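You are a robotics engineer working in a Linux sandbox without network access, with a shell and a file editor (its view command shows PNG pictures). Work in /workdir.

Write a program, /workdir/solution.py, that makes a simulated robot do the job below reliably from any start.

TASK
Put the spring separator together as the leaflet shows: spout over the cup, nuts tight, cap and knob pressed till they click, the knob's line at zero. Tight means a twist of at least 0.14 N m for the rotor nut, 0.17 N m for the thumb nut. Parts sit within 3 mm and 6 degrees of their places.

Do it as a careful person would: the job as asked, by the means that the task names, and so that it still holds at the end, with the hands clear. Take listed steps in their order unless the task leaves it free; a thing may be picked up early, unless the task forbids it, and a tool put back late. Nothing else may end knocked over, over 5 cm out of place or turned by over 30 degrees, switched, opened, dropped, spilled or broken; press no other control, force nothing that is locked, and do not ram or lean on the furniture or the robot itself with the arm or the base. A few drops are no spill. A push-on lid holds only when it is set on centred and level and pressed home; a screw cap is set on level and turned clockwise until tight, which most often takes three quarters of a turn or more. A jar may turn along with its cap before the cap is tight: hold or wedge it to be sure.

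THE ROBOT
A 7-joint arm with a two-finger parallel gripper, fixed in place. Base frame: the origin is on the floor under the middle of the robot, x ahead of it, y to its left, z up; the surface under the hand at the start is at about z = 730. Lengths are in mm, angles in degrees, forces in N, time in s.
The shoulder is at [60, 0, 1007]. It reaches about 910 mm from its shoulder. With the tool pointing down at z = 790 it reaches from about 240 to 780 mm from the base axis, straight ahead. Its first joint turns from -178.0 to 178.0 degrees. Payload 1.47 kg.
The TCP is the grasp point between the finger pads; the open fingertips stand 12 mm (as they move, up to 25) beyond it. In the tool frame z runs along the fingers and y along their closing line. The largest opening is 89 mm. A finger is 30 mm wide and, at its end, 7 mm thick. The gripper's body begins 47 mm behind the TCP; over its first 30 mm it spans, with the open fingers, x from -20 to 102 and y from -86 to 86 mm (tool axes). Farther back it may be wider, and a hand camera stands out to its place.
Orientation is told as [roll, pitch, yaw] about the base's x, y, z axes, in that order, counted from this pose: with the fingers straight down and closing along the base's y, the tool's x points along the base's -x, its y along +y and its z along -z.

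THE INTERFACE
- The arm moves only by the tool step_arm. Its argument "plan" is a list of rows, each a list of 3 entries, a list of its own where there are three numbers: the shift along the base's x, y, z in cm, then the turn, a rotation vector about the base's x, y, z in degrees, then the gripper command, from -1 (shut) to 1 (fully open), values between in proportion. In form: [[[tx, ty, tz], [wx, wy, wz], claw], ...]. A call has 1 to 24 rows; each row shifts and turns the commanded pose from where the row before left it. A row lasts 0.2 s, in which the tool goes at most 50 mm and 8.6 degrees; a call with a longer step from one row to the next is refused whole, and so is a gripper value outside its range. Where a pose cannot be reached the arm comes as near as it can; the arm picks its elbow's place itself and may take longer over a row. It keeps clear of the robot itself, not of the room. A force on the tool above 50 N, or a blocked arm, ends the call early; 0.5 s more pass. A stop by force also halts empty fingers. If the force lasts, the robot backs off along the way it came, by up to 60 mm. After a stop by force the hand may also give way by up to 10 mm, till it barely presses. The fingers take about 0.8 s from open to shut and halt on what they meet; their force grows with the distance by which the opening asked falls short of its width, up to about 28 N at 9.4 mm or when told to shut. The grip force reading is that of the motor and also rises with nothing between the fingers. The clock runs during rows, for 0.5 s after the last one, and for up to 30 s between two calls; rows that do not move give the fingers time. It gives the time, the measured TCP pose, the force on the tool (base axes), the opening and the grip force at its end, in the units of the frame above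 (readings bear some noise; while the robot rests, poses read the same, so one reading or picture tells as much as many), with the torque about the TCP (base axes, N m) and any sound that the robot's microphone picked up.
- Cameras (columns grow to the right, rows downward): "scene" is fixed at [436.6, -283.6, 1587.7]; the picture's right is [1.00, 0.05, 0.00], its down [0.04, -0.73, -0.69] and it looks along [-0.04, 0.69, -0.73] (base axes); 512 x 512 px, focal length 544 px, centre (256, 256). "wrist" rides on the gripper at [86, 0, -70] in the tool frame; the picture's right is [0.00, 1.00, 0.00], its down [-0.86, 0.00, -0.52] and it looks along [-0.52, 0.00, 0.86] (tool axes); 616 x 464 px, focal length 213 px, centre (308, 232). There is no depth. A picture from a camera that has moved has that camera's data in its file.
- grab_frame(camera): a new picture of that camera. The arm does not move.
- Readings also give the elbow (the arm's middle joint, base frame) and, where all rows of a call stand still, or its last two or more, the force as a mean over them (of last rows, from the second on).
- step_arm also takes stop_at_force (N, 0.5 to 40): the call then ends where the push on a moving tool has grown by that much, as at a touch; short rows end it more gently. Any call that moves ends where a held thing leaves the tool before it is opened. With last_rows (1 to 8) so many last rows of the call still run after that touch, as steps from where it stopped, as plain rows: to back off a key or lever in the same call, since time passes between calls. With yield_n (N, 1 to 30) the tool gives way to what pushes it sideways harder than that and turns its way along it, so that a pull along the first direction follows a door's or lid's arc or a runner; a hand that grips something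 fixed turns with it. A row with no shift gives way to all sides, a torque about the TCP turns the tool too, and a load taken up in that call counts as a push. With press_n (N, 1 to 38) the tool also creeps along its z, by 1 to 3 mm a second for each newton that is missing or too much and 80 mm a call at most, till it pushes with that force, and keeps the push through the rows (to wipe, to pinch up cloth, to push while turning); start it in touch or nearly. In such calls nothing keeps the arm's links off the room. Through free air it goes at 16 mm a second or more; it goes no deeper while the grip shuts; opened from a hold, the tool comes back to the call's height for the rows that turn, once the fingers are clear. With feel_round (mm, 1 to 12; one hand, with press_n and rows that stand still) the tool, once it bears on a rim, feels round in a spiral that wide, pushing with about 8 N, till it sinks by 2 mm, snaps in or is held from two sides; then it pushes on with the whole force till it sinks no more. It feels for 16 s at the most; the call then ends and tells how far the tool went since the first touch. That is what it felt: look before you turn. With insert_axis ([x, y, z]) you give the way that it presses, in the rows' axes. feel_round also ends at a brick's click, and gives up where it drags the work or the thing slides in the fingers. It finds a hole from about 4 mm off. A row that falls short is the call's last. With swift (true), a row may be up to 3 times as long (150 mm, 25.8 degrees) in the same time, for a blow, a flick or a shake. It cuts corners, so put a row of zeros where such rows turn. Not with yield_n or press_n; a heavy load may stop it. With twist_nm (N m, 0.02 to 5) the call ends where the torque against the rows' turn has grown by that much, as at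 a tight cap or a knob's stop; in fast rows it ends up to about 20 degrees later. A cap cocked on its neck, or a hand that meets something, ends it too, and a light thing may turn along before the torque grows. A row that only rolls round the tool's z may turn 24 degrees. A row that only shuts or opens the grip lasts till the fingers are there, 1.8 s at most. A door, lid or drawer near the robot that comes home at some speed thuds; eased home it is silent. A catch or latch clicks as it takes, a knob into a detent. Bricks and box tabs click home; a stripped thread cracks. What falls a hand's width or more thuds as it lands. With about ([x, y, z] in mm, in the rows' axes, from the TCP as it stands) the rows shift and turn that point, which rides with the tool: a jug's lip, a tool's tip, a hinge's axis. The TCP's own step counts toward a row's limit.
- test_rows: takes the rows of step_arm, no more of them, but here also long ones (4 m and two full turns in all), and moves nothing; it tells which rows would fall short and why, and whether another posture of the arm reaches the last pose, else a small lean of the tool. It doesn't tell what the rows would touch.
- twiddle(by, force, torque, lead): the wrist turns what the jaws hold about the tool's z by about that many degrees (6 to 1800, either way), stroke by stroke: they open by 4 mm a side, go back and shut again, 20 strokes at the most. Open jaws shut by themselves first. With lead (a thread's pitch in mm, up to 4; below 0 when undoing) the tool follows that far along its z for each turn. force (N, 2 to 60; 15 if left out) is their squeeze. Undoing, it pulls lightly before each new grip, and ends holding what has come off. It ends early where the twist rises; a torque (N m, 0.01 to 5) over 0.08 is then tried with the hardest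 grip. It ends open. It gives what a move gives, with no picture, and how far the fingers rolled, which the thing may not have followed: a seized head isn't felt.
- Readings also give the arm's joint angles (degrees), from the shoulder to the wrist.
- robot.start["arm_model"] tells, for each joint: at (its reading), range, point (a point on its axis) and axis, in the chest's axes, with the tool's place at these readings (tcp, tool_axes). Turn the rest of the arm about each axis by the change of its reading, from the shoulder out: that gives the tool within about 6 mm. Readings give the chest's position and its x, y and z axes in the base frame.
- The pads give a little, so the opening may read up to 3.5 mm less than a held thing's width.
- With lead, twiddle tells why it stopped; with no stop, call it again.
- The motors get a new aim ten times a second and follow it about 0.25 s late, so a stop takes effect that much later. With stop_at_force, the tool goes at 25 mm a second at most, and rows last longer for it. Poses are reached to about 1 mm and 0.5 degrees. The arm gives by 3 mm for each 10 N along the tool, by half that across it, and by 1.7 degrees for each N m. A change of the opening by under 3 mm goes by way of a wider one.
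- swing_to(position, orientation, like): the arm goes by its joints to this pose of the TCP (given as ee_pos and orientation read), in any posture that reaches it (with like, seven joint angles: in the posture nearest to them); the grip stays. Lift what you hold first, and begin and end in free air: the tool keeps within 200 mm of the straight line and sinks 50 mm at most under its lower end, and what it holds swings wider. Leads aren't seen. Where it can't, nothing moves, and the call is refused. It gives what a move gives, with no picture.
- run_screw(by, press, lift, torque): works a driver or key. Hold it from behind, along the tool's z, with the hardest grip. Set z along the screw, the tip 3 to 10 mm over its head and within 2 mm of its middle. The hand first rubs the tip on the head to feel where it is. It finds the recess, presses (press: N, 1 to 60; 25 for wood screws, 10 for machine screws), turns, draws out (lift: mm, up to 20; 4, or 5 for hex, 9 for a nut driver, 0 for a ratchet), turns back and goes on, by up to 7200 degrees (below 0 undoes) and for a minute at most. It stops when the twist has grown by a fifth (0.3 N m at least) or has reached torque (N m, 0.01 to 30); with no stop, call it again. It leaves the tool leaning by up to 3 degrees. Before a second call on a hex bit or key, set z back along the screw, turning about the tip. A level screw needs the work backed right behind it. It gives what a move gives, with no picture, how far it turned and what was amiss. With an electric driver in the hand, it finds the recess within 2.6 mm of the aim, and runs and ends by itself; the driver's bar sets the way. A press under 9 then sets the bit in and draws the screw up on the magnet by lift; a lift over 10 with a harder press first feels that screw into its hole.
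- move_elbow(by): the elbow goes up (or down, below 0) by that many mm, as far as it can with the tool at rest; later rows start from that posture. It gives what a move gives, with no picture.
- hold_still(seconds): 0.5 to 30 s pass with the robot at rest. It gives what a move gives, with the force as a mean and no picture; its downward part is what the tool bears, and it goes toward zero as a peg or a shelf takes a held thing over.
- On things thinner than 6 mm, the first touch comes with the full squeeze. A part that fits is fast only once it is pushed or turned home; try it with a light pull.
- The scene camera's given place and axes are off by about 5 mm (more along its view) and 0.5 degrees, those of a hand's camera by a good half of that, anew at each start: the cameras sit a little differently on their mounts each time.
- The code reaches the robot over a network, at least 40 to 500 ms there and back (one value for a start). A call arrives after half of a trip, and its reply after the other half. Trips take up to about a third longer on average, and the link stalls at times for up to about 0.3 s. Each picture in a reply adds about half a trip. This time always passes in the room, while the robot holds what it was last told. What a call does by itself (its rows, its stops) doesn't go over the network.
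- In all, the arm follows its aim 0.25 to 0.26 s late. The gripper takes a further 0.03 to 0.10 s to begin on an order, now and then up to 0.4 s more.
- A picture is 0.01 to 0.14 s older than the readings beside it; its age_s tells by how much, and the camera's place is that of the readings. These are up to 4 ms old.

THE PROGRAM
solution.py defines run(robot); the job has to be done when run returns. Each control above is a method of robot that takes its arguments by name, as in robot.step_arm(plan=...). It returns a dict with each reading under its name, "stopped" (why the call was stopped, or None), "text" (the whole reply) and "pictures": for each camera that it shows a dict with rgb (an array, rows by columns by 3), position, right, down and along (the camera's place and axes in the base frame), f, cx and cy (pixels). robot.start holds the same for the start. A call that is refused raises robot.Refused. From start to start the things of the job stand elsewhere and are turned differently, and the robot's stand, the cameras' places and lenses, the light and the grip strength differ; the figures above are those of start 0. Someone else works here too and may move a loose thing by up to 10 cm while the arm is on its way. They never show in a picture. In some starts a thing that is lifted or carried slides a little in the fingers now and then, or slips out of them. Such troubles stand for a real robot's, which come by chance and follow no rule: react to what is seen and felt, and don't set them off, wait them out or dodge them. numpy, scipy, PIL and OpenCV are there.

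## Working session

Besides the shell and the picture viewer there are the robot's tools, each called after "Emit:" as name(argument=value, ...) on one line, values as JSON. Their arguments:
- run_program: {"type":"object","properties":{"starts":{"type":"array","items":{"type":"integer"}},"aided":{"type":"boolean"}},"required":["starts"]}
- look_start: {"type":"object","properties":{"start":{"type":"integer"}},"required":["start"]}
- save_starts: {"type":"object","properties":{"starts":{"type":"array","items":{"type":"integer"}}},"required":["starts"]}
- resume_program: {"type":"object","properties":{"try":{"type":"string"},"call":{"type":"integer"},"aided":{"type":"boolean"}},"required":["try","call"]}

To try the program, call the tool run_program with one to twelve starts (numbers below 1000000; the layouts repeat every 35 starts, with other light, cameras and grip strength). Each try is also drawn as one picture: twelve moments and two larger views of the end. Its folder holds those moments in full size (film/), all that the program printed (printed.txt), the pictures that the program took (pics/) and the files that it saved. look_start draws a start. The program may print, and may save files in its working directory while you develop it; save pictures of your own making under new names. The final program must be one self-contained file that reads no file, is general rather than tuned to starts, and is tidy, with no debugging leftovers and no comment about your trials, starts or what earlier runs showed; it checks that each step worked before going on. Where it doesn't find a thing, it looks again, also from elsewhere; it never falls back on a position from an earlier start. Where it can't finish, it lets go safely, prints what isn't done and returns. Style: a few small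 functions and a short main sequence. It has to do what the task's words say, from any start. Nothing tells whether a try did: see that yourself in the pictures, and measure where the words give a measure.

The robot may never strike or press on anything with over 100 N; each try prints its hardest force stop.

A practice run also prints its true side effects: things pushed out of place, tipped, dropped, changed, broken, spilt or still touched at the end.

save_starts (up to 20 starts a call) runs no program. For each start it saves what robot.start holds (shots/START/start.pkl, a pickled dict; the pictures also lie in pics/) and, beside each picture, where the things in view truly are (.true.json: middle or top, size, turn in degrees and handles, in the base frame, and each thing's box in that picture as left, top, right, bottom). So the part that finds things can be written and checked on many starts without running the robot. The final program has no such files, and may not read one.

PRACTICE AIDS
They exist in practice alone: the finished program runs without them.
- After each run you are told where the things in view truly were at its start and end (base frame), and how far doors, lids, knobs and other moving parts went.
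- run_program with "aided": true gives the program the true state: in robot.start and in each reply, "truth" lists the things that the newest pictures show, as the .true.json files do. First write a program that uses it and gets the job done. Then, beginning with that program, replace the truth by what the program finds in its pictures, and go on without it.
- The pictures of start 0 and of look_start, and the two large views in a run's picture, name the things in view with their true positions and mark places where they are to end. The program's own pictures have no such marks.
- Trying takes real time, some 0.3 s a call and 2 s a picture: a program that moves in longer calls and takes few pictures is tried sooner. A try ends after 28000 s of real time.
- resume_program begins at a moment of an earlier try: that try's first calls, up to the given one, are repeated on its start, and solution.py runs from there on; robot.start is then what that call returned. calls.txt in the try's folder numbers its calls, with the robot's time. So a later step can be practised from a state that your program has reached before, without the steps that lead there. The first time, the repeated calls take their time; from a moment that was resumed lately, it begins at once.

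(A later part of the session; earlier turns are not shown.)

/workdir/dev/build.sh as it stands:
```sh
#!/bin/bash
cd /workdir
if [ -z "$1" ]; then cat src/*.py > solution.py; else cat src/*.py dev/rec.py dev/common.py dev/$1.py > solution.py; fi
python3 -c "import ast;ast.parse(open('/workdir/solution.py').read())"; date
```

```bash
cd /workdir; cut -c1-230 runs/013_start2/dbg.txt
```

```text
PLAN rotor nut 8.0 0.0 75.0 -2.67 19.94
   #1 1  t329.8 p[474.9, 596.0, 875.3] y-90 F[0.18, 0.1, 0.3] M[0.02, -0.03, 0.03] g36.1/0.1 j3=8 
   #2 16  t333.7 p[182.3, 563.1, 930.2] y-105 F[-0.46, -0.05, -0.06] M[-0.01, 0.0, -0.03] g36.1/0.2 j3=12 
   #3 picture
see rotor nut [0.03, 0.45] 0.0 0.45 0.44 85
   #4 24 {'stop_at_force': 5} t339.4 p[182.7, 563.0, 811.9] y-105 F[-0.2, -0.5, -1.0] M[-0.02, 0.02, -0.01] g36.1/0.1 j3=9 
   #5 7 {'stop_at_force': 5} t341.4 p[182.8, 563.2, 788.5] y-105 F[0.08, 0.1, -0.42] M[0.0, -0.01, 0.02] g36.1/0.0 j3=8 
   #6 picture
see rotor nut [-0.28, -0.36] 0.0 0.43 0.44 85
   #7 7 {'stop_at_force': 5} t343.8 p[182.8, 563.1, 764.5] y-105 F[0.13, 0.05, 0.14] M[0.02, -0.03, -0.01] g36.1/0.1 j3=8 
   #8 1  t345.0 p[182.7, 563.1, 764.6] y-105 F[-0.04, 0.24, 0.2] M[0.01, 0.0, 0.0] g23.7/27.8 j3=8 
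gap 23.7 23.8
   #9 picture
   #10 5 {'stop_at_force': 10} t346.8 p[182.5, 563.9, 775.7] y-105 F[-0.3, -0.18, -0.78] M[0.03, 0.0, -0.01] g23.7/27.6 j3=8 
   #11 19  t351.2 p[474.5, 593.3, 938.0] y-105 F[0.03, 0.12, -0.38] M[0.03, -0.01, -0.05] g23.7/27.7 j3=6 
   #12 picture
slide [-0.24, 0.08] 0.48 55
   truth-belief [-0.36, 0.74, -0.65] yaw  tilt 0 0.0
base [-0.29, 0.05] 0.05 0.42 298
   #13 16 {'stop_at_force': 5} t355.4 p[474.2, 594.1, 872.2] y-105 F[-0.01, 0.07, -0.58] M[-0.01, -0.02, 0.02] g23.7/27.7 j3=6 
   #14 picture
slide [-0.25, 0.15] 0.52 53
   truth-belief [-0.71, 0.63, -1.1] yaw  tilt 0 0.0
base [0.01, 0.12] 0.05 0.47 259
   #15 4 {'stop_at_force': 5} t357.2 p[474.1, 595.4, 866.2] y-105 F[0.02, 0.4, -0.64] M[-0.02, 0.02, 0.0] g23.7/27.7 j3=6 
   #16 13 {'stop_at_force': 3.5} t359.2 p[473.7, 595.0, 860.0] y-105 F[-0.1, 0.6, -0.1] M[0.0, -0.02, 0.0] g23.7/28.4 j3=6 stopped in row 7: FORCE
lowered 0.85 [-0.18, -0.32]
range 50.0 -90.0
   #17 7 {'swift': True, 'twist_nm': 0.12} t361.3 p[474.4, 594.0, 859.9] y165 F[-0.7, -0.1, -0.1] M[0.01, 0.05, -0.03] g23.7/27.9 j3=-13 
   #18 1  t362.3 p[475.1, 594.4, 859.8] y165 F[-0.14, -0.04, 0.0] M[0.0, 0.01, 0.03] g30.9/0.0 j3=-13 
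   #19 7 {'swift': True} t364.4 p[475.6, 595.4, 861.0] y-55 F[-0.4, -0.1, 1.2] M[-0.02, 0.1, 0.03] g30.9/0.0 j3=17 
   #20 1  t365.4 p[473.5, 594.6, 859.9] y-55 F[-1.55, -0.54, 0.79] M[-0.02, 0.08, 0.01] g22.8/27.9 j3=17 
   #21 10 {'swift': True, 'twist_nm': 0.12} t368.0 p[474.0, 593.9, 859.6] y165 F[0.4, 0.6, 2.2] M[-0.06, 0.04, 0.01] g22.8/28.0 j3=-11 
   #22 1  t369.0 p[473.9, 594.0, 858.3] y165 F[0.23, 0.05, 0.39] M[0.06, -0.03, -0.05] g30.6/0.0 j3=-11 
   #23 7 {'swift': True} t371.2 p[472.5, 594.4, 858.9] y-55 F[-0.5, -0.7, -0.7] M[-0.01, -0.05, 0.01] g30.6/0.0 j3=16 
   #24 1  t372.3 p[473.5, 594.2, 858.1] y-55 F[-0.37, -0.7, 0.05] M[-0.02, 0.02, 0.02] g23.4/27.5 j3=16 
   #25 10 {'swift': True, 'twist_nm': 0.12} t375.0 p[473.7, 594.1, 857.7] y165 F[-2.0, -1.9, 0.9] M[-0.06, 0.17, 0.04] g23.4/27.9 j3=-12 
   #26 1  t376.0 p[474.3, 594.6, 858.2] y165 F[-0.4, -0.3, 0.24] M[-0.02, -0.04, 0.04] g30.5/0.1 j3=-12 
   #27 7 {'swift': True} t378.0 p[473.6, 595.4, 858.1] y-55 F[0.2, 0.4, 0.8] M[-0.03, 0.02, 0.01] g30.5/0.1 j3=18 
   #28 1  t379.1 p[473.0, 594.5, 858.5] y-55 F[-1.14, -1.53, 0.24] M[-0.02, 0.03, 0.03] g23.6/28.0 j3=18 
   #29 10 {'swift': True, 'twist_nm': 0.12} t382.6 p[474.3, 594.0, 858.0] y165 F[-2.2, -3.7, -1.2] M[0.06, -0.01, 0.0] g23.6/27.9 j3=-13 
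   #30 1  t384.8 p[474.5, 594.1, 856.8] y165 F[0.11, 0.03, -0.1] M[-0.02, 0.01, 0.01] g30.9/0.0 j3=-13 
   #31 7 {'swift': True} t386.8 p[474.4, 594.8, 858.7] y-55 F[-0.6, -0.2, -0.1] M[0.0, 0.01, 0.0] g30.9/0.0 j3=17 
   #32 1  t388.0 p[473.5, 594.7, 858.9] y-55 F[-1.03, -0.87, 0.41] M[-0.03, 0.03, 0.0] g22.9/27.6 j3=17 
   #33 10 {'swift': True, 'twist_nm': 0.12} t390.6 p[474.0, 593.9, 858.6] y165 F[-1.3, -0.8, -0.9] M[-0.03, 0.06, -0.04] g22.9/28.1 j3=-11 
   #34 1  t391.7 p[474.1, 594.0, 858.1] y165 F[-0.12, -0.18, 0.11] M[-0.02, 0.02, 0.01] g30.3/0.0 j3=-11 
   #35 7 {'swift': True} t393.8 p[472.7, 595.2, 858.8] y-55 F[0.4, 0.9, -0.3] M[0.0, 0.01, 0.0] g30.3/0.0 j3=19 
   #36 1  t394.9 p[473.4, 594.7, 858.4] y-55 F[-0.15, 0.43, -0.13] M[0.0, 0.01, 0.03] g23.2/27.4 j3=19 
   #37 10 {'swift': True, 'twist_nm': 0.12} t397.5 p[474.2, 593.9, 857.9] y165 F[-2.6, -3.4, 0.5] M[-0.11, 0.06, -0.02] g23.2/27.2 j3=-12 
   #38 1  t398.5 p[475.3, 594.1, 857.7] y165 F[-0.52, -0.26, 0.18] M[0.0, -0.03, 0.02] g30.1/0.1 j3=-12 
   #39 7 {'swift': True} t400.7 p[473.6, 595.6, 857.1] y-55 F[0.4, -0.2, -0.7] M[0.0, -0.02, 0.0] g30.1/0.1 j3=18 
   #40 1  t401.9 p[473.1, 594.6, 857.2] y-55 F[-0.09, -0.63, 0.15] M[-0.01, 0.05, -0.01] g23.6/27.8 j3=18 
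   #41 10 {'swift': True, 'twist_nm': 0.12} t404.6 p[474.2, 594.0, 856.8] y165 F[-0.4, -0.4, 0.5] M[-0.03, 0.06, -0.01] g23.6/27.6 j3=-10 
   #42 1  t405.6 p[474.3, 594.1, 856.9] y165 F[0.01, 0.06, -0.35] M[-0.03, -0.01, 0.0] g31.0/0.2 j3=-10 
   #43 7 {'swift': True} t407.6 p[473.7, 595.3, 857.5] y-55 F[-0.2, -0.4, -0.8] M[-0.01, 0.0, 0.0] g31.0/0.1 j3=17 
   #44 1  t408.8 p[473.7, 594.1, 856.9] y-55 F[-1.15, -1.85, 0.14] M[-0.04, -0.02, -0.01] g22.6/27.9 j3=17 
   #45 10 {'swift': True, 'twist_nm': 0.12} t412.2 p[473.6, 594.2, 856.5] y165 F[-1.9, -0.1, 0.6] M[0.01, 0.05, -0.01] g22.6/27.9 j3=-11 
   #46 1  t414.0 p[474.5, 594.6, 857.4] y165 F[-0.32, -0.01, -0.38] M[-0.01, 0.02, -0.03] g30.5/0.1 j3=-11 
   #47 7 {'swift': True} t416.1 p[474.3, 594.3, 856.5] y-55 F[-0.2, -0.1, 1.1] M[0.0, -0.03, 0.01] g30.5/0.1 j3=18 
   #48 1  t417.2 p[473.5, 594.4, 856.4] y-55 F[-1.55, -1.32, 0.56] M[0.0, 0.02, 0.01] g23.1/27.7 j3=18 
   #49 10 {'swift': True, 'twist_nm': 0.12} t420.7 p[474.0, 594.1, 856.0] y165 F[-2.7, -2.6, -0.7] M[0.0, -0.06, -0.03] g23.1/28.3 j3=-10 
   #50 1  t422.5 p[475.0, 594.3, 857.0] y165 F[-0.28, -0.29, -0.29] M[0.04, 0.0, -0.01] g30.4/0.0 j3=-10 
   #51 7 {'swift': True} t424.6 p[473.6, 594.7, 857.1] y-55 F[-0.1, -0.1, 0.1] M[-0.01, -0.01, 0.0] g30.4/0.0 j3=17 
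   #52 1  t426.6 p[473.4, 594.5, 856.3] y-55 F[-0.9, 0.03, 0.02] M[-0.01, 0.05, 0.01] g23.4/27.8 j3=17 
   #53 10 {'swift': True, 'twist_nm': 0.12} t429.3 p[474.1, 594.2, 856.1] y165 F[-3.2, -1.9, 0.0] M[0.01, 0.03, 0.0] g23.4/28.2 j3=-11 
   #54 1  t430.9 p[474.1, 594.2, 856.2] y165 F[-0.16, -0.12, -0.49] M[-0.02, 0.0, 0.0] g30.9/0.0 j3=-11 
   #55 7 {'swift': True} t432.9 p[473.6, 594.7, 857.0] y-55 F[0.2, 0.4, -0.2] M[-0.06, 0.05, 0.02] g30.9/0.0 j3=19 
   #56 1  t434.1 p[473.5, 594.2, 857.0] y-55 F[-0.95, -0.92, 0.34] M[-0.06, 0.05, 0.0] g22.8/27.6 j3=19 
   #57 10 {'swift': True, 'twist_nm': 0.12} t437.0 p[473.9, 594.3, 856.7] y165 F[-1.9, -1.6, -0.2] M[-0.04, 0.16, -0.03] g22.8/28.0 j3=-10 
   #58 1  t438.0 p[474.6, 594.1, 856.5] y165 F[-0.5, -0.25, 0.09] M[0.01, 0.01, -0.02] g30.3/0.1 j3=-10 
   #59 7 {'swift': True} t440.2 p[474.0, 594.9, 856.2] y-55 F[-0.5, -0.1, -0.1] M[0.01, -0.03, 0.0] g30.3/0.0 j3=20 
   #60 1  t441.2 p[473.5, 594.6, 855.7] y-55 F[-1.62, -0.81, 0.37] M[-0.03, 0.03, 0.05] g23.1/28.1 j3=20 
   #61 10 {'swift': True, 'twist_nm': 0.12} t444.0 p[474.0, 594.2, 855.3] y165 F[-2.6, -3.4, 0.9] M[-0.05, 0.05, 0.03] g23.1/28.0 j3=-9 
   #62 1  t446.2 p[474.0, 594.2, 855.2] y165 F[-0.18, -0.31, 0.11] M[0.01, -0.02, 0.0] g30.3/0.0 j3=-9 
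   #63 7 {'swift': True} t448.4 p[473.9, 594.2, 855.0] y-55 F[-0.4, -0.1, -0.3] M[-0.02, 0.02, 0.01] g30.3/0.1 j3=21 
   #64 1  t449.6 p[473.7, 594.2, 855.0] y-55 F[-0.11, -0.26, 0.18] M[0.0, -0.01, 0.02] g23.5/28.1 j3=21 
   #65 10 {'swift': True, 'twist_nm': 0.12} t452.2 p[474.1, 593.9, 854.6] y165 F[0.1, -0.6, -0.5] M[0.03, 0.0, -0.03] g23.5/27.9 j3=-8 
   #66 1  t453.3 p[474.1, 594.0, 854.7] y165 F[-0.12, -0.21, 0.04] M[0.0, -0.04, 0.0] g30.6/0.1 j3=-8 
   #67 7 {'swift': True} t455.3 p[473.0, 595.0, 855.1] y-55 F[0.4, -0.2, 1.1] M[0.01, 0.01, 0.01] g30.6/0.1 j3=22 
   #68 1  t456.5 p[472.9, 594.9, 854.8] y-55 F[-0.6, -0.09, 0.02] M[0.02, 0.03, 0.01] g22.7/28.0 j3=22 
   #69 2 {'swift': True, 'twist_nm': 0.12} t457.6 p[473.4, 595.1, 854.7] y-83 F[-1.5, -0.1, -0.1] M[0.0, 0.0, -0.01] g22.7/28.2 j3=17 
left 1.0
   #70 1  t458.6 p[473.5, 595.1, 854.7] y-83 F[-0.32, -0.14, 0.27] M[0.01, 0.0, -0.01] g35.3/0.0 j3=17 
   #71 9 {'stop_at_force': 5} t461.0 p[474.1, 595.3, 889.5] y-83 F[0.2, -0.14, 0.21] M[0.0, 0.0, -0.04] g35.3/0.1 j3=17 
   #72 picture
   TRUTH-seat [0.19, -0.36, -0.0] yaw  tilt 0 0.0
SEATED rotor nut [0.01, 0.1, -0.34] 0.0 0.79 0.37 0.44 85
CHECKPOINT 18 call 212 t 461.0
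PLAN tighten rotor nut 8.0 19.94
   #73 1  t462.4 p[474.1, 595.3, 889.4] y-83 F[-0.01, 0.19, -0.35] M[0.01, 0.01, -0.01] g35.3/0.1 j3=17 
   #74 16  t466.2 p[473.9, 595.2, 931.2] y-105 F[0.08, 0.09, -0.28] M[-0.04, 0.0, 0.0] g35.3/0.1 j3=13 
   #75 picture
see rotor nut [-0.19, 0.22] 0.0 0.4 0.44 85
   #76 13 {'stop_at_force': 5} t469.7 p[473.8, 595.2, 878.1] y-105 F[-0.01, -0.08, -0.15] M[0.01, -0.03, 0.0] g35.3/0.0 j3=13 
   #77 picture
see rotor nut [0.16, -0.49] 0.0 0.46 0.44 85
   #78 7 {'stop_at_force': 5} t472.1 p[474.6, 594.9, 853.8] y-105 F[-0.12, 0.04, 0.33] M[0.0, 0.0, 0.02] g35.3/0.2 j3=13 
   #79 1  t473.5 p[473.6, 595.2, 853.9] y-105 F[-0.79, -0.24, 0.17] M[0.0, 0.06, -0.01] g23.5/27.8 j3=13 
gap 23.5 23.8
   #80 picture
range 50.0 -90.0
   #81 7 {'swift': True, 'twist_nm': 0.12} t475.8 p[474.5, 593.8, 853.6] y165 F[0.8, 4.1, 0.0] M[-0.01, 0.08, 0.01] g23.5/27.9 j3=-7 
   #82 1  t477.6 p[474.6, 593.7, 853.5] y164 F[-0.02, 0.37, -0.06] M[0.01, 0.0, 0.03] g30.8/0.0 j3=-7 
   #83 7 {'swift': True} t479.9 p[474.1, 594.4, 854.6] y-55 F[0.2, -0.2, -0.3] M[0.0, -0.01, -0.01] g30.8/0.1 j3=22 
   #84 1  t480.9 p[473.4, 594.4, 854.4] y-55 F[-0.8, -0.65, 0.07] M[0.0, 0.04, 0.0] g22.9/27.7 j3=22 
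   #85 10 {'swift': True, 'twist_nm': 0.12} t483.5 p[473.8, 594.1, 854.0] y165 F[-0.9, -0.3, -0.5] M[-0.03, 0.14, -0.05] g22.9/27.8 j3=-6 
   #86 1  t484.6 p[473.9, 594.1, 854.1] y165 F[-0.1, 0.2, -0.05] M[0.04, 0.03, 0.04] g30.4/0.0 j3=-6 
   #87 7 {'swift': True} t486.6 p[473.7, 594.7, 853.8] y-55 F[-1.1, 0.0, 0.4] M[0.0, 0.01, 0.03] g30.4/0.1 j3=23 
   #88 1  t487.8 p[473.6, 594.3, 854.2] y-55 F[-0.91, -0.77, 0.51] M[0.01, 0.02, 0.03] g23.4/27.9 j3=23 
   #89 10 {'swift': True, 'twist_nm': 0.12} t490.4 p[475.5, 594.3, 854.1] y-174 F[1.2, 2.6, -0.2] M[0.06, 0.03, -0.08] g23.2/28.1 j3=-2 stopped in row 10: the torque grew by the amount asked; the commanded pose is now the measured
left 0.03
   #90 1  t491.5 p[474.4, 594.1, 854.2] y-174 F[0.22, 0.79, -0.06] M[0.01, -0.03, 0.0] g30.6/0.1 j3=-2 
   #91 6 {'swift': True} t493.4 p[472.5, 595.2, 853.5] y-54 F[-0.3, 1.3, 0.1] M[-0.03, 0.01, 0.01] g30.6/0.1 j3=23 
   #92 1  t494.6 p[473.0, 595.3, 853.1] y-54 F[1.08, 0.77, 0.24] M[0.01, -0.01, 0.01] g22.9/27.7 j3=23 
   #93 1 {'swift': False} t495.4 p[473.0, 595.5, 853.0] y-60 F[1.8, 2.6, -0.4] M[0.04, -0.03, 0.4] g22.9/27.3 j3=22 
twist 0.39
   #94 1 {'swift': False} t496.3 p[473.0, 595.0, 852.8] y-65 F[-0.4, 1.7, 0.6] M[0.01, 0.01, 0.27] g23.0/27.5 j3=22 
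twist 0.27
   #95 1  t497.3 p[473.5, 594.6, 852.9] y-66 F[-0.16, 0.35, 0.11] M[0.01, 0.02, 0.02] g35.4/0.1 j3=21 
   #96 9 {'stop_at_force': 5} t499.7 p[472.6, 594.6, 888.0] y-66 F[0.01, -0.1, -0.1] M[0.0, 0.01, 0.03] g35.4/0.1 j3=21 
   #97 picture
   TRUTH-seat [0.03, -0.14, 0.0] yaw  tilt 0 0.0
SEATED rotor nut [0.09, 0.55, -0.38] 0.0 0.93 0.36 0.44 85
CHECKPOINT 19 call 237 t 499.7
PLAN paddle 0.0 0.0 -0.0 -12.88 -97.67
   #98 1  t501.3 p[472.6, 594.6, 888.0] y-66 F[-0.2, -0.05, 0.16] M[0.03, 0.04, 0.02] g12.3/0.0 j3=21 
   #99 16  t505.2 p[424.1, 303.6, 928.9] y-153 F[-0.43, -0.29, 0.03] M[0.01, 0.0, 0.0] g12.3/0.1 j3=9 
   #100 picture
see paddle [-0.05, -0.14] -0.24 0.4 0.42 49
   #101 24 {'stop_at_force': 5} t510.9 p[424.1, 304.0, 810.8] y-153 F[0.2, -0.7, 0.5] M[0.0, 0.02, -0.01] g12.3/0.0 j3=9 
   #102 5 {'stop_at_force': 5} t512.5 p[424.2, 303.8, 796.3] y-153 F[0.22, 0.03, 0.03] M[-0.02, 0.01, 0.0] g12.3/0.0 j3=9 
   #103 picture
see paddle [-0.36, -0.07] -1.62 0.46 0.42 49
   #104 7 {'stop_at_force': 5} t514.8 p[423.5, 302.6, 774.0] y-155 F[0.18, 0.21, 0.19] M[0.01, 0.02, 0.01] g12.3/0.1 j3=8 
   #105 1  t515.8 p[423.5, 302.6, 774.0] y-155 F[0.03, 0.06, 0.12] M[0.02, 0.01, -0.05] g3.9/25.7 j3=8 
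gap 3.9 3.9
   #106 picture
   #107 5 {'stop_at_force': 10} t517.6 p[423.5, 302.5, 785.8] y-155 F[-0.39, 0.26, 0.29] M[-0.02, 0.0, 0.04] g3.9/25.6 j3=8 
   #108 18  t521.9 p[495.7, 573.1, 943.2] y135 F[0.34, 0.55, 0.04] M[0.0, -0.01, 0.0] g3.9/25.8 j3=3 
   #109 picture
slide [-0.61, 0.12] 0.43 10
   truth-belief [-0.42, -1.75, 0.13] yaw -0.3 tilt 6 6.2
base [0.49, -0.12] -0.05 0.41 263
   #110 20 {'stop_at_force': 5} t526.9 p[495.8, 573.2, 854.5] y135 F[-0.29, -0.05, -0.15] M[0.0, 0.0, 0.0] g3.9/25.7 j3=3 
   #111 picture
slide [-0.0, 0.0] 0.0 0
   truth-belief [-0.22, -1.19, 0.61] yaw -0.3 tilt 1 1.8
base [0.43, -0.07] -0.04 0.34 232
   #112 4 {'stop_at_force': 5} t528.6 p[495.9, 573.3, 848.7] y135 F[0.03, 0.03, -0.1] M[-0.02, 0.02, 0.02] g3.9/25.9 j3=3 
   #113 16 {'stop_at_force': 3.5} t532.0 p[495.5, 573.0, 836.4] y135 F[0.4, 0.1, 0.9] M[-0.01, 0.05, 0.0] g3.9/25.5 j3=3 stopped in row 14: FORCE
lowered -0.44 [0.01, 0.04]
   #114 1  t533.0 p[495.5, 573.0, 836.4] y135 F[0.05, -0.49, 0.24] M[-0.02, 0.01, -0.02] g13.0/0.0 j3=3 
   #115 9 {'stop_at_force': 5} t535.4 p[495.9, 572.8, 871.6] y135 F[-0.07, -0.27, 0.17] M[0.0, -0.03, 0.0] g13.0/0.1 j3=3 
   #116 picture
   TRUTH-seat [-0.41, 1.01, -0.0] yaw -0.1 tilt 0 0.0
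SEATED paddle [-0.07, 0.99, 1.23] 0.0 0.0 0.5 0.42 27
CHECKPOINT 20 call 256 t 535.4
   #117 1  t536.8 p[495.9, 572.7, 871.4] y135 F[0.03, 0.29, 0.15] M[0.01, -0.01, -0.01] g21.1/0.0 j3=3 
   #118 9 {'stop_at_force': 5} t539.2 p[495.9, 573.5, 905.5] y135 F[0.04, -0.1, -0.28] M[0.02, 0.0, 0.0] g21.1/0.0 j3=3 
   #119 24  t544.6 p[402.1, 505.1, 1049.9] y-128 F[-0.2, -0.3, -0.7] M[0.02, 0.0, 0.0] g21.1/0.1 j3=18 
   #120 3  t545.8 p[398.3, 502.1, 1056.1] y-124 F[-0.37, -0.1, 0.5] M[-0.01, 0.03, -0.02] g21.1/0.1 j3=19 
   #121 picture
real 146.97 cpu 3.8
```

```bash
cd /workdir; dev/build.sh full
```

```text
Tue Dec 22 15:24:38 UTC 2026
```

Emit:
run_program(starts=[0,2,11,34,1,3,4,5,6,7,8,9], aided=true)

```text
start 0: the program ran to its end; ended at 641 s after 281 calls; force stops 0; side effects: sep rotor nut on the floor; picture: runs/014_start0/film.png
truly, at the start (base frame, mm): spacer ring middle [138.0, 445.0, 735.0], turned -168.0 degrees; rotor middle [237.0, 615.0, 743.0], turned -148.0 degrees; rotor paddle middle [323.0, 230.0, 749.0], turned 50.0 degrees; rotor paddle middle [347.0, 209.0, 749.0], turned 50.0 degrees; rotor paddle middle [372.0, 188.0, 749.0], turned 50.0 degrees; rotor paddle middle [396.0, 168.0, 749.0], turned 50.0 degrees; liner ring middle [92.0, 677.0, 750.0], turned 150.0 degrees; catch cup middle [393.0, 306.0, 750.0], turned 94.0 degrees; separator drum middle [188.0, 799.0, 774.0], turned -128.0 degrees; drum lid middle [661.0, 378.0, 744.0], turned 177.0 degrees; hopper middle [584.0, 257.0, 756.0], turned -43.0 degrees; rotor nut middle [31.0, 562.0, 741.0], turned -153.0 degrees; thumb nut middle [487.0, 368.0, 738.0], turned 100.0 degrees; thumb nut middle [507.0, 425.0, 738.0], turned 177.0 degrees; hopper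 cap middle [483.0, 217.0, 742.0], turned 30.0 degrees; speed knob middle [529.0, 318.0, 738.0], turned -46.0 degrees
truly, at the end (base frame, mm): rotor middle [403.0, 524.0, 806.0], turned -135.0 degrees; rotor paddle middle [323.0, 230.0, 749.0], turned 50.0 degrees; rotor paddle middle [347.0, 209.0, 749.0], turned 50.0 degrees; rotor paddle middle [372.0, 188.0, 749.0], turned 50.0 degrees; rotor paddle middle [396.0, 168.0, 749.0], turned 50.0 degrees; liner ring middle [92.0, 677.0, 750.0], turned 150.0 degrees; catch cup middle [331.0, 451.0, 767.0], turned 125.0 degrees; separator drum middle [188.0, 799.0, 774.0], turned -128.0 degrees; drum lid middle [661.0, 378.0, 744.0], turned 177.0 degrees; hopper middle [584.0, 257.0, 756.0], turned -43.0 degrees; thumb nut middle [487.0, 368.0, 738.0], turned 100.0 degrees; thumb nut middle [507.0, 425.0, 738.0], turned 177.0 degrees; hopper cap middle [483.0, 217.0, 742.0], turned 30.0 degrees; speed knob middle [372.0, 407.0, 755.0], turned -44.0 degrees; separator base middle [378.0, 498.0, 808.0], turned -45.0 degrees; paddle rest middle [360.0, 199.0, 736.0], turned -40.0 degrees
cup: it is not where it was
rotor nut: the arm was stopped on its way (stopped in row 9: the held thing left the tool; the commanded pose is now the measured one)
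rotor nut: the fingers missed it
rotor nut: the fingers missed it
rotor nut: the fingers missed it
rotor nut: the fingers missed it
not done: fit the rotor nut, tighten the rotor nut, fit the paddle, fit the paddle, fit the paddle, fit the paddle, fit the liner, fit the drum, fit the lid, fit the thumb nut, fit the thumb nut, tighten the thumb nut, tighten the thumb nut, tighten the thumb nut, fit the hopper, fit the cap

start 2: the program ran to its end; ended at 1096 s after 553 calls; force stops 0; side effects: none; picture: runs/014_start2/film.png
truly, at the start (base frame, mm): spacer ring middle [309.0, 622.0, 735.0], turned -44.0 degrees; rotor middle [330.0, 429.0, 743.0], turned -138.0 degrees; rotor paddle middle [394.0, 360.0, 749.0], turned 27.0 degrees; rotor paddle middle [408.0, 332.0, 749.0], turned 27.0 degrees; rotor paddle middle [423.0, 303.0, 749.0], turned 27.0 degrees; rotor paddle middle [437.0, 275.0, 749.0], turned 27.0 degrees; liner ring middle [118.0, 704.0, 750.0], turned 87.0 degrees; catch cup middle [464.0, 398.0, 750.0], turned -44.0 degrees; separator drum middle [342.0, 759.0, 774.0], turned -60.0 degrees; drum lid middle [678.0, 514.0, 744.0], turned -26.0 degrees; hopper middle [625.0, 378.0, 756.0], turned -42.0 degrees; rotor nut middle [182.0, 563.0, 741.0], turned 63.0 degrees; thumb nut middle [515.0, 436.0, 738.0], turned -25.0 degrees; thumb nut middle [555.0, 414.0, 738.0], turned -33.0 degrees; hopper cap middle [526.0, 325.0, 742.0], turned -34.0 degrees; speed knob middle [589.0, 281.0, 738.0], turned 169.0 degrees
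truly, at the end (base frame, mm): rotor middle [474.0, 594.0, 806.0], turned -135.0 degrees; rotor paddle middle [453.0, 616.0, 812.0], turned 136.0 degrees; rotor paddle middle [453.0, 573.0, 812.0], turned 45.0 degrees; rotor paddle middle [496.0, 615.0, 812.0], turned 45.0 degrees; rotor paddle middle [496.0, 573.0, 812.0], turned -46.0 degrees; liner ring middle [474.0, 594.0, 800.0], turned 88.0 degrees; catch cup middle [402.0, 522.0, 766.0], turned -44.0 degrees; separator drum middle [460.0, 579.0, 824.0], turned -45.0 degrees; drum lid middle [685.0, 515.0, 744.0], turned -26.0 degrees; hopper middle [625.0, 378.0, 756.0], turned -42.0 degrees; rotor nut middle [474.0, 594.0, 830.0], turned 64.0 degrees; thumb nut middle [515.0, 436.0, 738.0], turned -25.0 degrees; thumb nut middle [555.0, 414.0, 738.0], turned -33.0 degrees; hopper cap middle [526.0, 325.0, 742.0], turned -34.0 degrees; speed knob middle [442.0, 478.0, 755.0], turned -43.0 degrees; separator base middle [448.0, 569.0, 808.0], turned -45.0 degrees
lid: the base is not where it was
lid: the base is not where it was
lid: the base is not where it was
lid: the base is not where it was
lid: the base is not where it was
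not done: fit the lid, fit the thumb nut, fit the thumb nut, tighten the thumb nut, tighten the thumb nut, tighten the thumb nut, fit the hopper, fit the cap

start 11: the program ran to its end; ended at 1341 s after 693 calls; force stops 0; side effects: none; picture: runs/014_start11/film.png
truly, at the start (base frame, mm): spacer ring middle [266.0, 459.0, 735.0], turned -59.0 degrees; rotor middle [367.0, 375.0, 743.0], turned 122.0 degrees; rotor paddle middle [447.0, 281.0, 749.0], turned 35.0 degrees; rotor paddle middle [465.0, 254.0, 749.0], turned 35.0 degrees; rotor paddle middle [483.0, 228.0, 749.0], turned 35.0 degrees; rotor paddle middle [501.0, 201.0, 749.0], turned 35.0 degrees; liner ring middle [296.0, 571.0, 750.0], turned 54.0 degrees; catch cup middle [533.0, 317.0, 750.0], turned 149.0 degrees; separator drum middle [373.0, 754.0, 774.0], turned 177.0 degrees; drum lid middle [773.0, 388.0, 744.0], turned -75.0 degrees; hopper middle [725.0, 240.0, 756.0], turned -27.0 degrees; rotor nut middle [202.0, 542.0, 741.0], turned -125.0 degrees; thumb nut middle [601.0, 340.0, 738.0], turned 81.0 degrees; thumb nut middle [668.0, 461.0, 738.0], turned -47.0 degrees; hopper cap middle [619.0, 251.0, 742.0], turned -45.0 degrees; speed knob middle [541.0, 173.0, 738.0], turned -29.0 degrees
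truly, at the end (base frame, mm): rotor middle [545.0, 524.0, 806.0], turned 134.0 degrees; rotor paddle middle [523.0, 503.0, 812.0], turned 45.0 degrees; liner ring middle [545.0, 523.0, 800.0], turned 70.0 degrees; catch cup middle [472.0, 452.0, 766.0], turned 165.0 degrees; separator drum middle [529.0, 508.0, 824.0], turned -46.0 degrees; drum lid middle [544.0, 524.0, 877.0], turned -45.0 degrees; hopper middle [544.0, 523.0, 904.0], turned 4.0 degrees; thumb nut middle [496.0, 572.0, 882.0], turned 79.0 degrees; thumb nut middle [592.0, 475.0, 882.0], turned -64.0 degrees; hopper cap middle [544.0, 523.0, 936.0], turned -29.0 degrees; speed knob middle [513.0, 408.0, 755.0], turned -45.0 degrees; separator base middle [519.0, 498.0, 808.0], turned -45.0 degrees; paddle rest middle [474.0, 241.0, 736.0], turned -55.0 degrees
thumb nut: the hand touched something on its way to it
thumb nut: the hand touched something on its way to it
the separator is together

start 34: the program ran to its end; ended at 1169 s after 588 calls; force stops 0; side effects: none; picture: runs/014_start34/film.png
truly, at the start (base frame, mm): spacer ring middle [260.0, 488.0, 735.0], turned -127.0 degrees; rotor middle [200.0, 583.0, 743.0], turned 13.0 degrees; rotor paddle middle [355.0, 276.0, 749.0], turned 65.0 degrees; rotor paddle middle [384.0, 263.0, 749.0], turned 65.0 degrees; rotor paddle middle [413.0, 249.0, 749.0], turned 65.0 degrees; rotor paddle middle [441.0, 235.0, 749.0], turned 65.0 degrees; liner ring middle [192.0, 805.0, 750.0], turned -108.0 degrees; catch cup middle [494.0, 354.0, 750.0], turned -49.0 degrees; separator drum middle [352.0, 663.0, 774.0], turned -142.0 degrees; drum lid middle [704.0, 451.0, 744.0], turned -153.0 degrees; hopper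 middle [646.0, 243.0, 756.0], turned -46.0 degrees; rotor nut middle [146.0, 674.0, 741.0], turned -156.0 degrees; thumb nut middle [556.0, 420.0, 738.0], turned 169.0 degrees; thumb nut middle [596.0, 297.0, 738.0], turned -87.0 degrees; hopper cap middle [535.0, 248.0, 742.0], turned -57.0 degrees; speed knob middle [618.0, 348.0, 738.0], turned -25.0 degrees
truly, at the end (base frame, mm): rotor middle [474.0, 523.0, 806.0], turned 48.0 degrees; rotor paddle middle [496.0, 503.0, 812.0], turned -42.0 degrees; liner ring middle [474.0, 522.0, 800.0], turned -126.0 degrees; catch cup middle [402.0, 451.0, 766.0], turned -48.0 degrees; separator drum middle [458.0, 507.0, 824.0], turned -45.0 degrees; drum lid middle [473.0, 523.0, 877.0], turned 135.0 degrees; hopper middle [473.0, 523.0, 904.0], turned -16.0 degrees; thumb nut middle [522.0, 475.0, 882.0], turned 123.0 degrees; thumb nut middle [426.0, 571.0, 882.0], turned -41.0 degrees; hopper cap middle [473.0, 523.0, 937.0], turned -41.0 degrees; speed knob middle [443.0, 407.0, 755.0], turned -45.0 degrees; separator base middle [448.0, 498.0, 808.0], turned -45.0 degrees; paddle rest middle [401.0, 254.0, 736.0], turned -25.0 degrees; separator leaflet middle [539.0, 766.0, 863.0], turned -52.0 degrees
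drum: the arm was stopped on its way (stopped in row 8: the held thing left the tool; the commanded pose is now the measured one)
the separator is together

start 1: the program ran to its end; ended at 1177 s after 599 calls; force stops 0; side effects: none; picture: runs/014_start1/film.png
truly, at the start (base frame, mm): spacer ring middle [237.0, 549.0, 735.0], turned -21.0 degrees; rotor middle [220.0, 770.0, 743.0], turned 20.0 degrees; rotor paddle middle [325.0, 284.0, 749.0], turned 27.0 degrees; rotor paddle middle [339.0, 255.0, 749.0], turned 27.0 degrees; rotor paddle middle [354.0, 227.0, 749.0], turned 27.0 degrees; rotor paddle middle [369.0, 198.0, 749.0], turned 27.0 degrees; liner ring middle [100.0, 622.0, 750.0], turned 27.0 degrees; catch cup middle [460.0, 292.0, 750.0], turned -123.0 degrees; separator drum middle [350.0, 706.0, 774.0], turned 135.0 degrees; drum lid middle [681.0, 392.0, 744.0], turned -36.0 degrees; hopper middle [623.0, 240.0, 756.0], turned -48.0 degrees; rotor nut middle [215.0, 498.0, 741.0], turned 88.0 degrees; thumb nut middle [539.0, 358.0, 738.0], turned -33.0 degrees; thumb nut middle [592.0, 317.0, 738.0], turned 23.0 degrees; hopper cap middle [513.0, 232.0, 742.0], turned -35.0 degrees; speed knob middle [472.0, 81.0, 738.0], turned -68.0 degrees
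truly, at the end (base frame, mm): rotor middle [438.0, 488.0, 806.0], turned 45.0 degrees; liner ring middle [438.0, 488.0, 800.0], turned 27.0 degrees; catch cup middle [366.0, 415.0, 766.0], turned -107.0 degrees; separator drum middle [422.0, 473.0, 824.0], turned -45.0 degrees; drum lid middle [438.0, 487.0, 877.0], turned -45.0 degrees; hopper middle [437.0, 487.0, 904.0], turned -33.0 degrees; thumb nut middle [390.0, 536.0, 882.0], turned -32.0 degrees; thumb nut middle [486.0, 440.0, 882.0], turned 21.0 degrees; hopper cap middle [437.0, 487.0, 936.0], turned -20.0 degrees; speed knob middle [407.0, 372.0, 755.0], turned -45.0 degrees; separator base middle [413.0, 462.0, 808.0], turned -45.0 degrees; paddle rest middle [347.0, 241.0, 736.0], turned -63.0 degrees
the separator is together

start 3: the program ran to its end; ended at 520 s after 207 calls; force stops 0; side effects: none; picture: runs/014_start3/film.png
truly, at the start (base frame, mm): spacer ring middle [330.0, 357.0, 735.0], turned -27.0 degrees; rotor middle [342.0, 212.0, 743.0], turned 9.0 degrees; rotor paddle middle [461.0, 35.0, 749.0], turned 41.0 degrees; rotor paddle middle [482.0, 11.0, 749.0], turned 41.0 degrees; rotor paddle middle [503.0, -13.0, 749.0], turned 41.0 degrees; rotor paddle middle [524.0, -37.0, 749.0], turned 41.0 degrees; liner ring middle [220.0, 632.0, 750.0], turned 55.0 degrees; catch cup middle [448.0, 119.0, 750.0], turned -39.0 degrees; separator drum middle [349.0, 508.0, 774.0], turned 45.0 degrees; drum lid middle [749.0, 238.0, 744.0], turned -45.0 degrees; hopper middle [691.0, 88.0, 756.0], turned -51.0 degrees; rotor nut middle [127.0, 363.0, 741.0], turned -139.0 degrees; thumb nut middle [642.0, 218.0, 738.0], turned -153.0 degrees; thumb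 nut middle [576.0, 191.0, 738.0], turned -31.0 degrees; hopper cap middle [581.0, 80.0, 742.0], turned -40.0 degrees; speed knob middle [614.0, 5.0, 738.0], turned -10.0 degrees
truly, at the end (base frame, mm): spacer ring middle [330.0, 357.0, 735.0], turned -27.0 degrees; rotor middle [342.0, 212.0, 743.0], turned 9.0 degrees; rotor paddle middle [461.0, 35.0, 749.0], turned 41.0 degrees; rotor paddle middle [482.0, 11.0, 749.0], turned 41.0 degrees; rotor paddle middle [503.0, -13.0, 749.0], turned 41.0 degrees; rotor paddle middle [524.0, -37.0, 749.0], turned 41.0 degrees; liner ring middle [220.0, 632.0, 750.0], turned 55.0 degrees; catch cup middle [448.0, 119.0, 750.0], turned -39.0 degrees; separator drum middle [349.0, 508.0, 774.0], turned 45.0 degrees; drum lid middle [749.0, 238.0, 744.0], turned -45.0 degrees; hopper middle [691.0, 88.0, 756.0], turned -51.0 degrees; rotor nut middle [127.0, 363.0, 741.0], turned -139.0 degrees; thumb nut middle [642.0, 218.0, 738.0], turned -153.0 degrees; thumb nut middle [576.0, 191.0, 738.0], turned -31.0 degrees; hopper cap middle [581.0, 80.0, 742.0], turned -40.0 degrees; speed knob middle [482.0, 212.0, 758.0], turned 11.0 degrees
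knob: the arm was stopped on its way (stopped in row 19: the held thing left the tool; the commanded pose is now the measured one)
knob: it touched something on its way down
knob: it is nowhere to be seen
knob: the fingers missed it
knob: it is nowhere to be seen
not done: fit the knob, fit the cup, fit the spacer, fit the rotor, fit the rotor nut, tighten the rotor nut, fit the paddle, fit the paddle, fit the paddle, fit the paddle, fit the liner, fit the drum, fit the lid, fit the thumb nut, fit the thumb nut, tighten the thumb nut, tighten the thumb nut, tighten the thumb nut, fit the hopper, fit the cap

start 4: the program ran to its end; ended at 1511 s after 761 calls; force stops 0; side effects: none; picture: runs/014_start4/film.png
truly, at the start (base frame, mm): spacer ring middle [207.0, 380.0, 735.0], turned 0.0 degrees; rotor middle [173.0, 598.0, 743.0], turned -33.0 degrees; rotor paddle middle [272.0, 325.0, 749.0], turned 47.0 degrees; rotor paddle middle [296.0, 303.0, 749.0], turned 47.0 degrees; rotor paddle middle [319.0, 281.0, 749.0], turned 47.0 degrees; rotor paddle middle [343.0, 260.0, 749.0], turned 47.0 degrees; liner ring middle [89.0, 708.0, 750.0], turned 104.0 degrees; catch cup middle [416.0, 336.0, 750.0], turned -55.0 degrees; separator drum middle [260.0, 756.0, 774.0], turned 57.0 degrees; drum lid middle [579.0, 470.0, 744.0], turned -128.0 degrees; hopper middle [393.0, 205.0, 756.0], turned -155.0 degrees; rotor nut middle [64.0, 525.0, 741.0], turned -170.0 degrees; thumb nut middle [455.0, 406.0, 738.0], turned 141.0 degrees; thumb nut middle [474.0, 368.0, 738.0], turned -45.0 degrees; hopper cap middle [494.0, 307.0, 742.0], turned -46.0 degrees; speed knob middle [439.0, 271.0, 738.0], turned -67.0 degrees
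truly, at the end (base frame, mm): rotor middle [367.0, 559.0, 806.0], turned -45.0 degrees; rotor paddle middle [345.0, 538.0, 812.0], turned 45.0 degrees; liner ring middle [367.0, 558.0, 800.0], turned 104.0 degrees; catch cup middle [295.0, 487.0, 766.0], turned -40.0 degrees; separator drum middle [352.0, 544.0, 824.0], turned -45.0 degrees; drum lid middle [367.0, 559.0, 877.0], turned -45.0 degrees; hopper middle [367.0, 559.0, 904.0], turned -126.0 degrees; thumb nut middle [319.0, 607.0, 882.0], turned 84.0 degrees; thumb nut middle [415.0, 511.0, 882.0], turned -62.0 degrees; hopper cap middle [367.0, 560.0, 937.0], turned -16.0 degrees; speed knob middle [336.0, 443.0, 755.0], turned -46.0 degrees; separator base middle [342.0, 533.0, 808.0], turned -45.0 degrees; paddle rest middle [305.0, 302.0, 736.0], turned -57.0 degrees
rotor: the arm was stopped on its way (stopped in row 11: the held thing left the tool; the commanded pose is now the measured one)
drum: it does not go in
drum: the arm was stopped on its way (stopped in row 8: the held thing left the tool; the commanded pose is now the measured one)
the separator is together

start 5: the program ran to its end; ended at 1421 s after 726 calls; force stops 0; side effects: none; picture: runs/014_start5/film.png
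truly, at the start (base frame, mm): spacer ring middle [238.0, 477.0, 735.0], turned -179.0 degrees; rotor middle [287.0, 586.0, 743.0], turned 155.0 degrees; rotor paddle middle [482.0, 268.0, 749.0], turned 23.0 degrees; rotor paddle middle [494.0, 239.0, 749.0], turned 23.0 degrees; rotor paddle middle [507.0, 209.0, 749.0], turned 23.0 degrees; rotor paddle middle [520.0, 180.0, 749.0], turned 23.0 degrees; liner ring middle [197.0, 700.0, 750.0], turned -58.0 degrees; catch cup middle [390.0, 368.0, 750.0], turned 16.0 degrees; separator drum middle [393.0, 737.0, 774.0], turned -94.0 degrees; drum lid middle [728.0, 457.0, 744.0], turned -11.0 degrees; hopper middle [698.0, 284.0, 756.0], turned -135.0 degrees; rotor nut middle [88.0, 643.0, 741.0], turned -145.0 degrees; thumb nut middle [497.0, 376.0, 738.0], turned -38.0 degrees; thumb nut middle [572.0, 431.0, 738.0], turned -46.0 degrees; hopper cap middle [557.0, 320.0, 742.0], turned -47.0 degrees; speed knob middle [603.0, 279.0, 738.0], turned 36.0 degrees
truly, at the end (base frame, mm): rotor middle [509.0, 559.0, 806.0], turned 135.0 degrees; rotor paddle middle [488.0, 537.0, 812.0], turned 45.0 degrees; rotor paddle middle [488.0, 580.0, 812.0], turned 136.0 degrees; liner ring middle [509.0, 559.0, 800.0], turned -58.0 degrees; catch cup middle [437.0, 486.0, 766.0], turned 16.0 degrees; separator drum middle [495.0, 543.0, 824.0], turned -45.0 degrees; drum lid middle [509.0, 559.0, 877.0], turned -45.0 degrees; hopper middle [509.0, 559.0, 904.0], turned -120.0 degrees; thumb nut middle [461.0, 607.0, 882.0], turned -56.0 degrees; thumb nut middle [557.0, 511.0, 882.0], turned -36.0 degrees; hopper cap middle [509.0, 559.0, 936.0], turned -31.0 degrees; speed knob middle [478.0, 443.0, 755.0],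 turned -46.0 degrees; separator base middle [484.0, 533.0, 808.0], turned -45.0 degrees; paddle rest middle [501.0, 223.0, 736.0], turned -66.0 degrees
lid: the base is not where it was
the separator is together

start 6: the program ran to its end; ended at 1351 s after 588 calls; force stops 0; side effects: none; picture: runs/014_start6/film.png
truly, at the start (base frame, mm): spacer ring middle [247.0, 365.0, 735.0], turned 147.0 degrees; rotor middle [236.0, 541.0, 743.0], turned -8.0 degrees; rotor paddle middle [346.0, 245.0, 749.0], turned 38.0 degrees; rotor paddle middle [366.0, 220.0, 749.0], turned 38.0 degrees; rotor paddle middle [386.0, 195.0, 749.0], turned 38.0 degrees; rotor paddle middle [406.0, 170.0, 749.0], turned 38.0 degrees; liner ring middle [67.0, 585.0, 750.0], turned -158.0 degrees; catch cup middle [433.0, 299.0, 750.0], turned -45.0 degrees; separator drum middle [338.0, 685.0, 774.0], turned -176.0 degrees; drum lid middle [634.0, 383.0, 744.0], turned -32.0 degrees; hopper middle [598.0, 200.0, 756.0], turned -41.0 degrees; rotor nut middle [140.0, 495.0, 741.0], turned -21.0 degrees; thumb nut middle [495.0, 360.0, 738.0], turned 105.0 degrees; thumb nut middle [548.0, 312.0, 738.0], turned 131.0 degrees; hopper cap middle [514.0, 246.0, 742.0], turned -131.0 degrees; speed knob middle [472.0, 105.0, 738.0], turned -37.0 degrees
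truly, at the end (base frame, mm): rotor middle [438.0, 488.0, 806.0], turned -45.0 degrees; liner ring middle [438.0, 488.0, 800.0], turned -157.0 degrees; catch cup middle [366.0, 415.0, 766.0], turned -45.0 degrees; separator drum middle [423.0, 473.0, 824.0], turned -46.0 degrees; drum lid middle [437.0, 488.0, 877.0], turned -45.0 degrees; hopper middle [438.0, 489.0, 904.0], turned -11.0 degrees; thumb nut middle [486.0, 440.0, 882.0], turned 113.0 degrees; thumb nut middle [390.0, 536.0, 882.0], turned 129.0 degrees; hopper cap middle [438.0, 489.0, 936.0], turned -115.0 degrees; speed knob middle [407.0, 372.0, 755.0], turned -45.0 degrees; separator base middle [413.0, 463.0, 808.0], turned -45.0 degrees; paddle rest middle [375.0, 210.0, 736.0], turned -52.0 degrees
the separator is together

start 7: the program ran to its end; ended at 1354 s after 678 calls; force stops 0; side effects: none; picture: runs/014_start7/film.png
truly, at the start (base frame, mm): spacer ring middle [203.0, 412.0, 735.0], turned -2.0 degrees; rotor middle [258.0, 623.0, 743.0], turned -29.0 degrees; rotor paddle middle [288.0, 349.0, 749.0], turned 44.0 degrees; rotor paddle middle [311.0, 326.0, 749.0], turned 44.0 degrees; rotor paddle middle [333.0, 303.0, 749.0], turned 44.0 degrees; rotor paddle middle [355.0, 280.0, 749.0], turned 44.0 degrees; liner ring middle [64.0, 633.0, 750.0], turned 49.0 degrees; catch cup middle [409.0, 337.0, 750.0], turned -35.0 degrees; separator drum middle [177.0, 761.0, 774.0], turned 160.0 degrees; drum lid middle [619.0, 397.0, 744.0], turned -37.0 degrees; hopper middle [430.0, 136.0, 756.0], turned 57.0 degrees; rotor nut middle [112.0, 487.0, 741.0], turned -13.0 degrees; thumb nut middle [460.0, 400.0, 738.0], turned -58.0 degrees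; thumb nut middle [474.0, 299.0, 738.0], turned -31.0 degrees; hopper cap middle [390.0, 222.0, 742.0], turned 145.0 degrees; speed knob middle [534.0, 222.0, 738.0], turned -86.0 degrees
truly, at the end (base frame, mm): rotor middle [403.0, 523.0, 806.0], turned 45.0 degrees; rotor paddle middle [381.0, 502.0, 812.0], turned 45.0 degrees; liner ring middle [402.0, 524.0, 800.0], turned 49.0 degrees; catch cup middle [331.0, 451.0, 766.0], turned -23.0 degrees; separator drum middle [386.0, 508.0, 824.0], turned -45.0 degrees; drum lid middle [403.0, 522.0, 877.0], turned -45.0 degrees; hopper middle [402.0, 523.0, 904.0], turned 102.0 degrees; thumb nut middle [451.0, 475.0, 882.0], turned -46.0 degrees; thumb nut middle [355.0, 572.0, 882.0], turned -28.0 degrees; hopper cap middle [402.0, 523.0, 937.0], turned 175.0 degrees; speed knob middle [372.0, 407.0, 755.0], turned -45.0 degrees; separator base middle [377.0, 498.0, 808.0], turned -45.0 degrees; paddle rest middle [322.0, 314.0, 736.0], turned -46.0 degrees; separator leaflet middle [497.0, 777.0, 863.0], turned -46.0 degrees
liner: the arm was stopped on its way (stopped in row 8: the held thing left the tool; the commanded pose is now the measured one)
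cap: the hand touched something on its way to it
the separator is together

start 8: the program ran to its end; ended at 1122 s after 593 calls; force stops 0; side effects: none; picture: runs/014_start8/film.png
truly, at the start (base frame, mm): spacer ring middle [96.0, 564.0, 735.0], turned -15.0 degrees; rotor middle [201.0, 664.0, 743.0], turned -50.0 degrees; rotor paddle middle [200.0, 355.0, 749.0], turned 49.0 degrees; rotor paddle middle [225.0, 334.0, 749.0], turned 49.0 degrees; rotor paddle middle [249.0, 313.0, 749.0], turned 49.0 degrees; rotor paddle middle [273.0, 292.0, 749.0], turned 49.0 degrees; liner ring middle [-6.0, 646.0, 750.0], turned -42.0 degrees; catch cup middle [295.0, 358.0, 750.0], turned -132.0 degrees; separator drum middle [272.0, 776.0, 774.0], turned 40.0 degrees; drum lid middle [614.0, 450.0, 744.0], turned -54.0 degrees; hopper middle [536.0, 276.0, 756.0], turned -41.0 degrees; rotor nut middle [92.0, 484.0, 741.0], turned 111.0 degrees; thumb nut middle [479.0, 500.0, 738.0], turned -52.0 degrees; thumb nut middle [489.0, 432.0, 738.0], turned 101.0 degrees; hopper cap middle [360.0, 301.0, 742.0], turned -50.0 degrees; speed knob middle [468.0, 213.0, 738.0], turned 132.0 degrees
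truly, at the end (base frame, mm): rotor middle [367.0, 559.0, 806.0], turned 45.0 degrees; rotor paddle middle [389.0, 580.0, 812.0], turned 45.0 degrees; rotor paddle middle [345.0, 537.0, 812.0], turned 45.0 degrees; liner ring middle [367.0, 558.0, 800.0], turned -56.0 degrees; catch cup middle [295.0, 486.0, 766.0], turned -132.0 degrees; separator drum middle [351.0, 544.0, 824.0], turned -45.0 degrees; drum lid middle [367.0, 558.0, 877.0], turned -45.0 degrees; hopper middle [367.0, 558.0, 904.0], turned -11.0 degrees; rotor nut middle [367.0, 559.0, 830.0], turned 143.0 degrees; thumb nut middle [415.0, 511.0, 882.0], turned -85.0 degrees; thumb nut middle [319.0, 607.0, 882.0], turned 95.0 degrees; hopper cap middle [367.0, 558.0, 936.0], turned -34.0 degrees; speed knob middle [336.0, 443.0, 755.0], turned -45.0 degrees; separator base middle [342.0, 533.0, 808.0], turned -45.0 degrees; paddle rest middle [236.0, 324.0, 736.0], turned -41.0 degrees
paddle: the arm was stopped on its way (stopped in row 3: the held thing left the tool; the commanded pose is now the measured one)
the separator is together

start 9: the program ran to its end; ended at 1132 s after 567 calls; force stops 0; side effects: none; picture: runs/014_start9/film.png
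truly, at the start (base frame, mm): spacer ring middle [212.0, 427.0, 735.0], turned 146.0 degrees; rotor middle [150.0, 640.0, 743.0], turned 129.0 degrees; rotor paddle middle [355.0, 289.0, 749.0], turned 29.0 degrees; rotor paddle middle [371.0, 261.0, 749.0], turned 29.0 degrees; rotor paddle middle [386.0, 233.0, 749.0], turned 29.0 degrees; rotor paddle middle [402.0, 205.0, 749.0], turned 29.0 degrees; liner ring middle [-14.0, 689.0, 750.0], turned -68.0 degrees; catch cup middle [328.0, 379.0, 750.0], turned -49.0 degrees; separator drum middle [236.0, 806.0, 774.0], turned -4.0 degrees; drum lid middle [534.0, 506.0, 744.0], turned -30.0 degrees; hopper middle [497.0, 356.0, 756.0], turned -57.0 degrees; rotor nut middle [85.0, 527.0, 741.0], turned -63.0 degrees; thumb nut middle [391.0, 473.0, 738.0], turned -109.0 degrees; thumb nut middle [461.0, 431.0, 738.0], turned -40.0 degrees; hopper cap middle [397.0, 338.0, 742.0], turned 46.0 degrees; speed knob middle [463.0, 264.0, 738.0], turned 10.0 degrees
truly, at the end (base frame, mm): rotor middle [332.0, 594.0, 806.0], turned 135.0 degrees; rotor paddle middle [353.0, 572.0, 812.0], turned 135.0 degrees; rotor paddle middle [311.0, 615.0, 812.0], turned 134.0 degrees; rotor paddle middle [310.0, 572.0, 812.0], turned 45.0 degrees; liner ring middle [332.0, 593.0, 800.0], turned -82.0 degrees; catch cup middle [260.0, 522.0, 766.0], turned -49.0 degrees; separator drum middle [318.0, 578.0, 824.0], turned -45.0 degrees; drum lid middle [332.0, 593.0, 877.0], turned -45.0 degrees; hopper middle [331.0, 594.0, 904.0], turned -44.0 degrees; rotor nut middle [332.0, 594.0, 830.0], turned -33.0 degrees; thumb nut middle [380.0, 546.0, 882.0], turned -84.0 degrees; thumb nut middle [284.0, 642.0, 882.0], turned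 -74.0 degrees; hopper cap middle [331.0, 594.0, 937.0], turned 59.0 degrees; speed knob middle [301.0, 478.0, 755.0], turned -45.0 degrees; separator base middle [307.0, 568.0, 808.0], turned -45.0 degrees; paddle rest middle [379.0, 247.0, 736.0], turned -61.0 degrees
the separator is together
```

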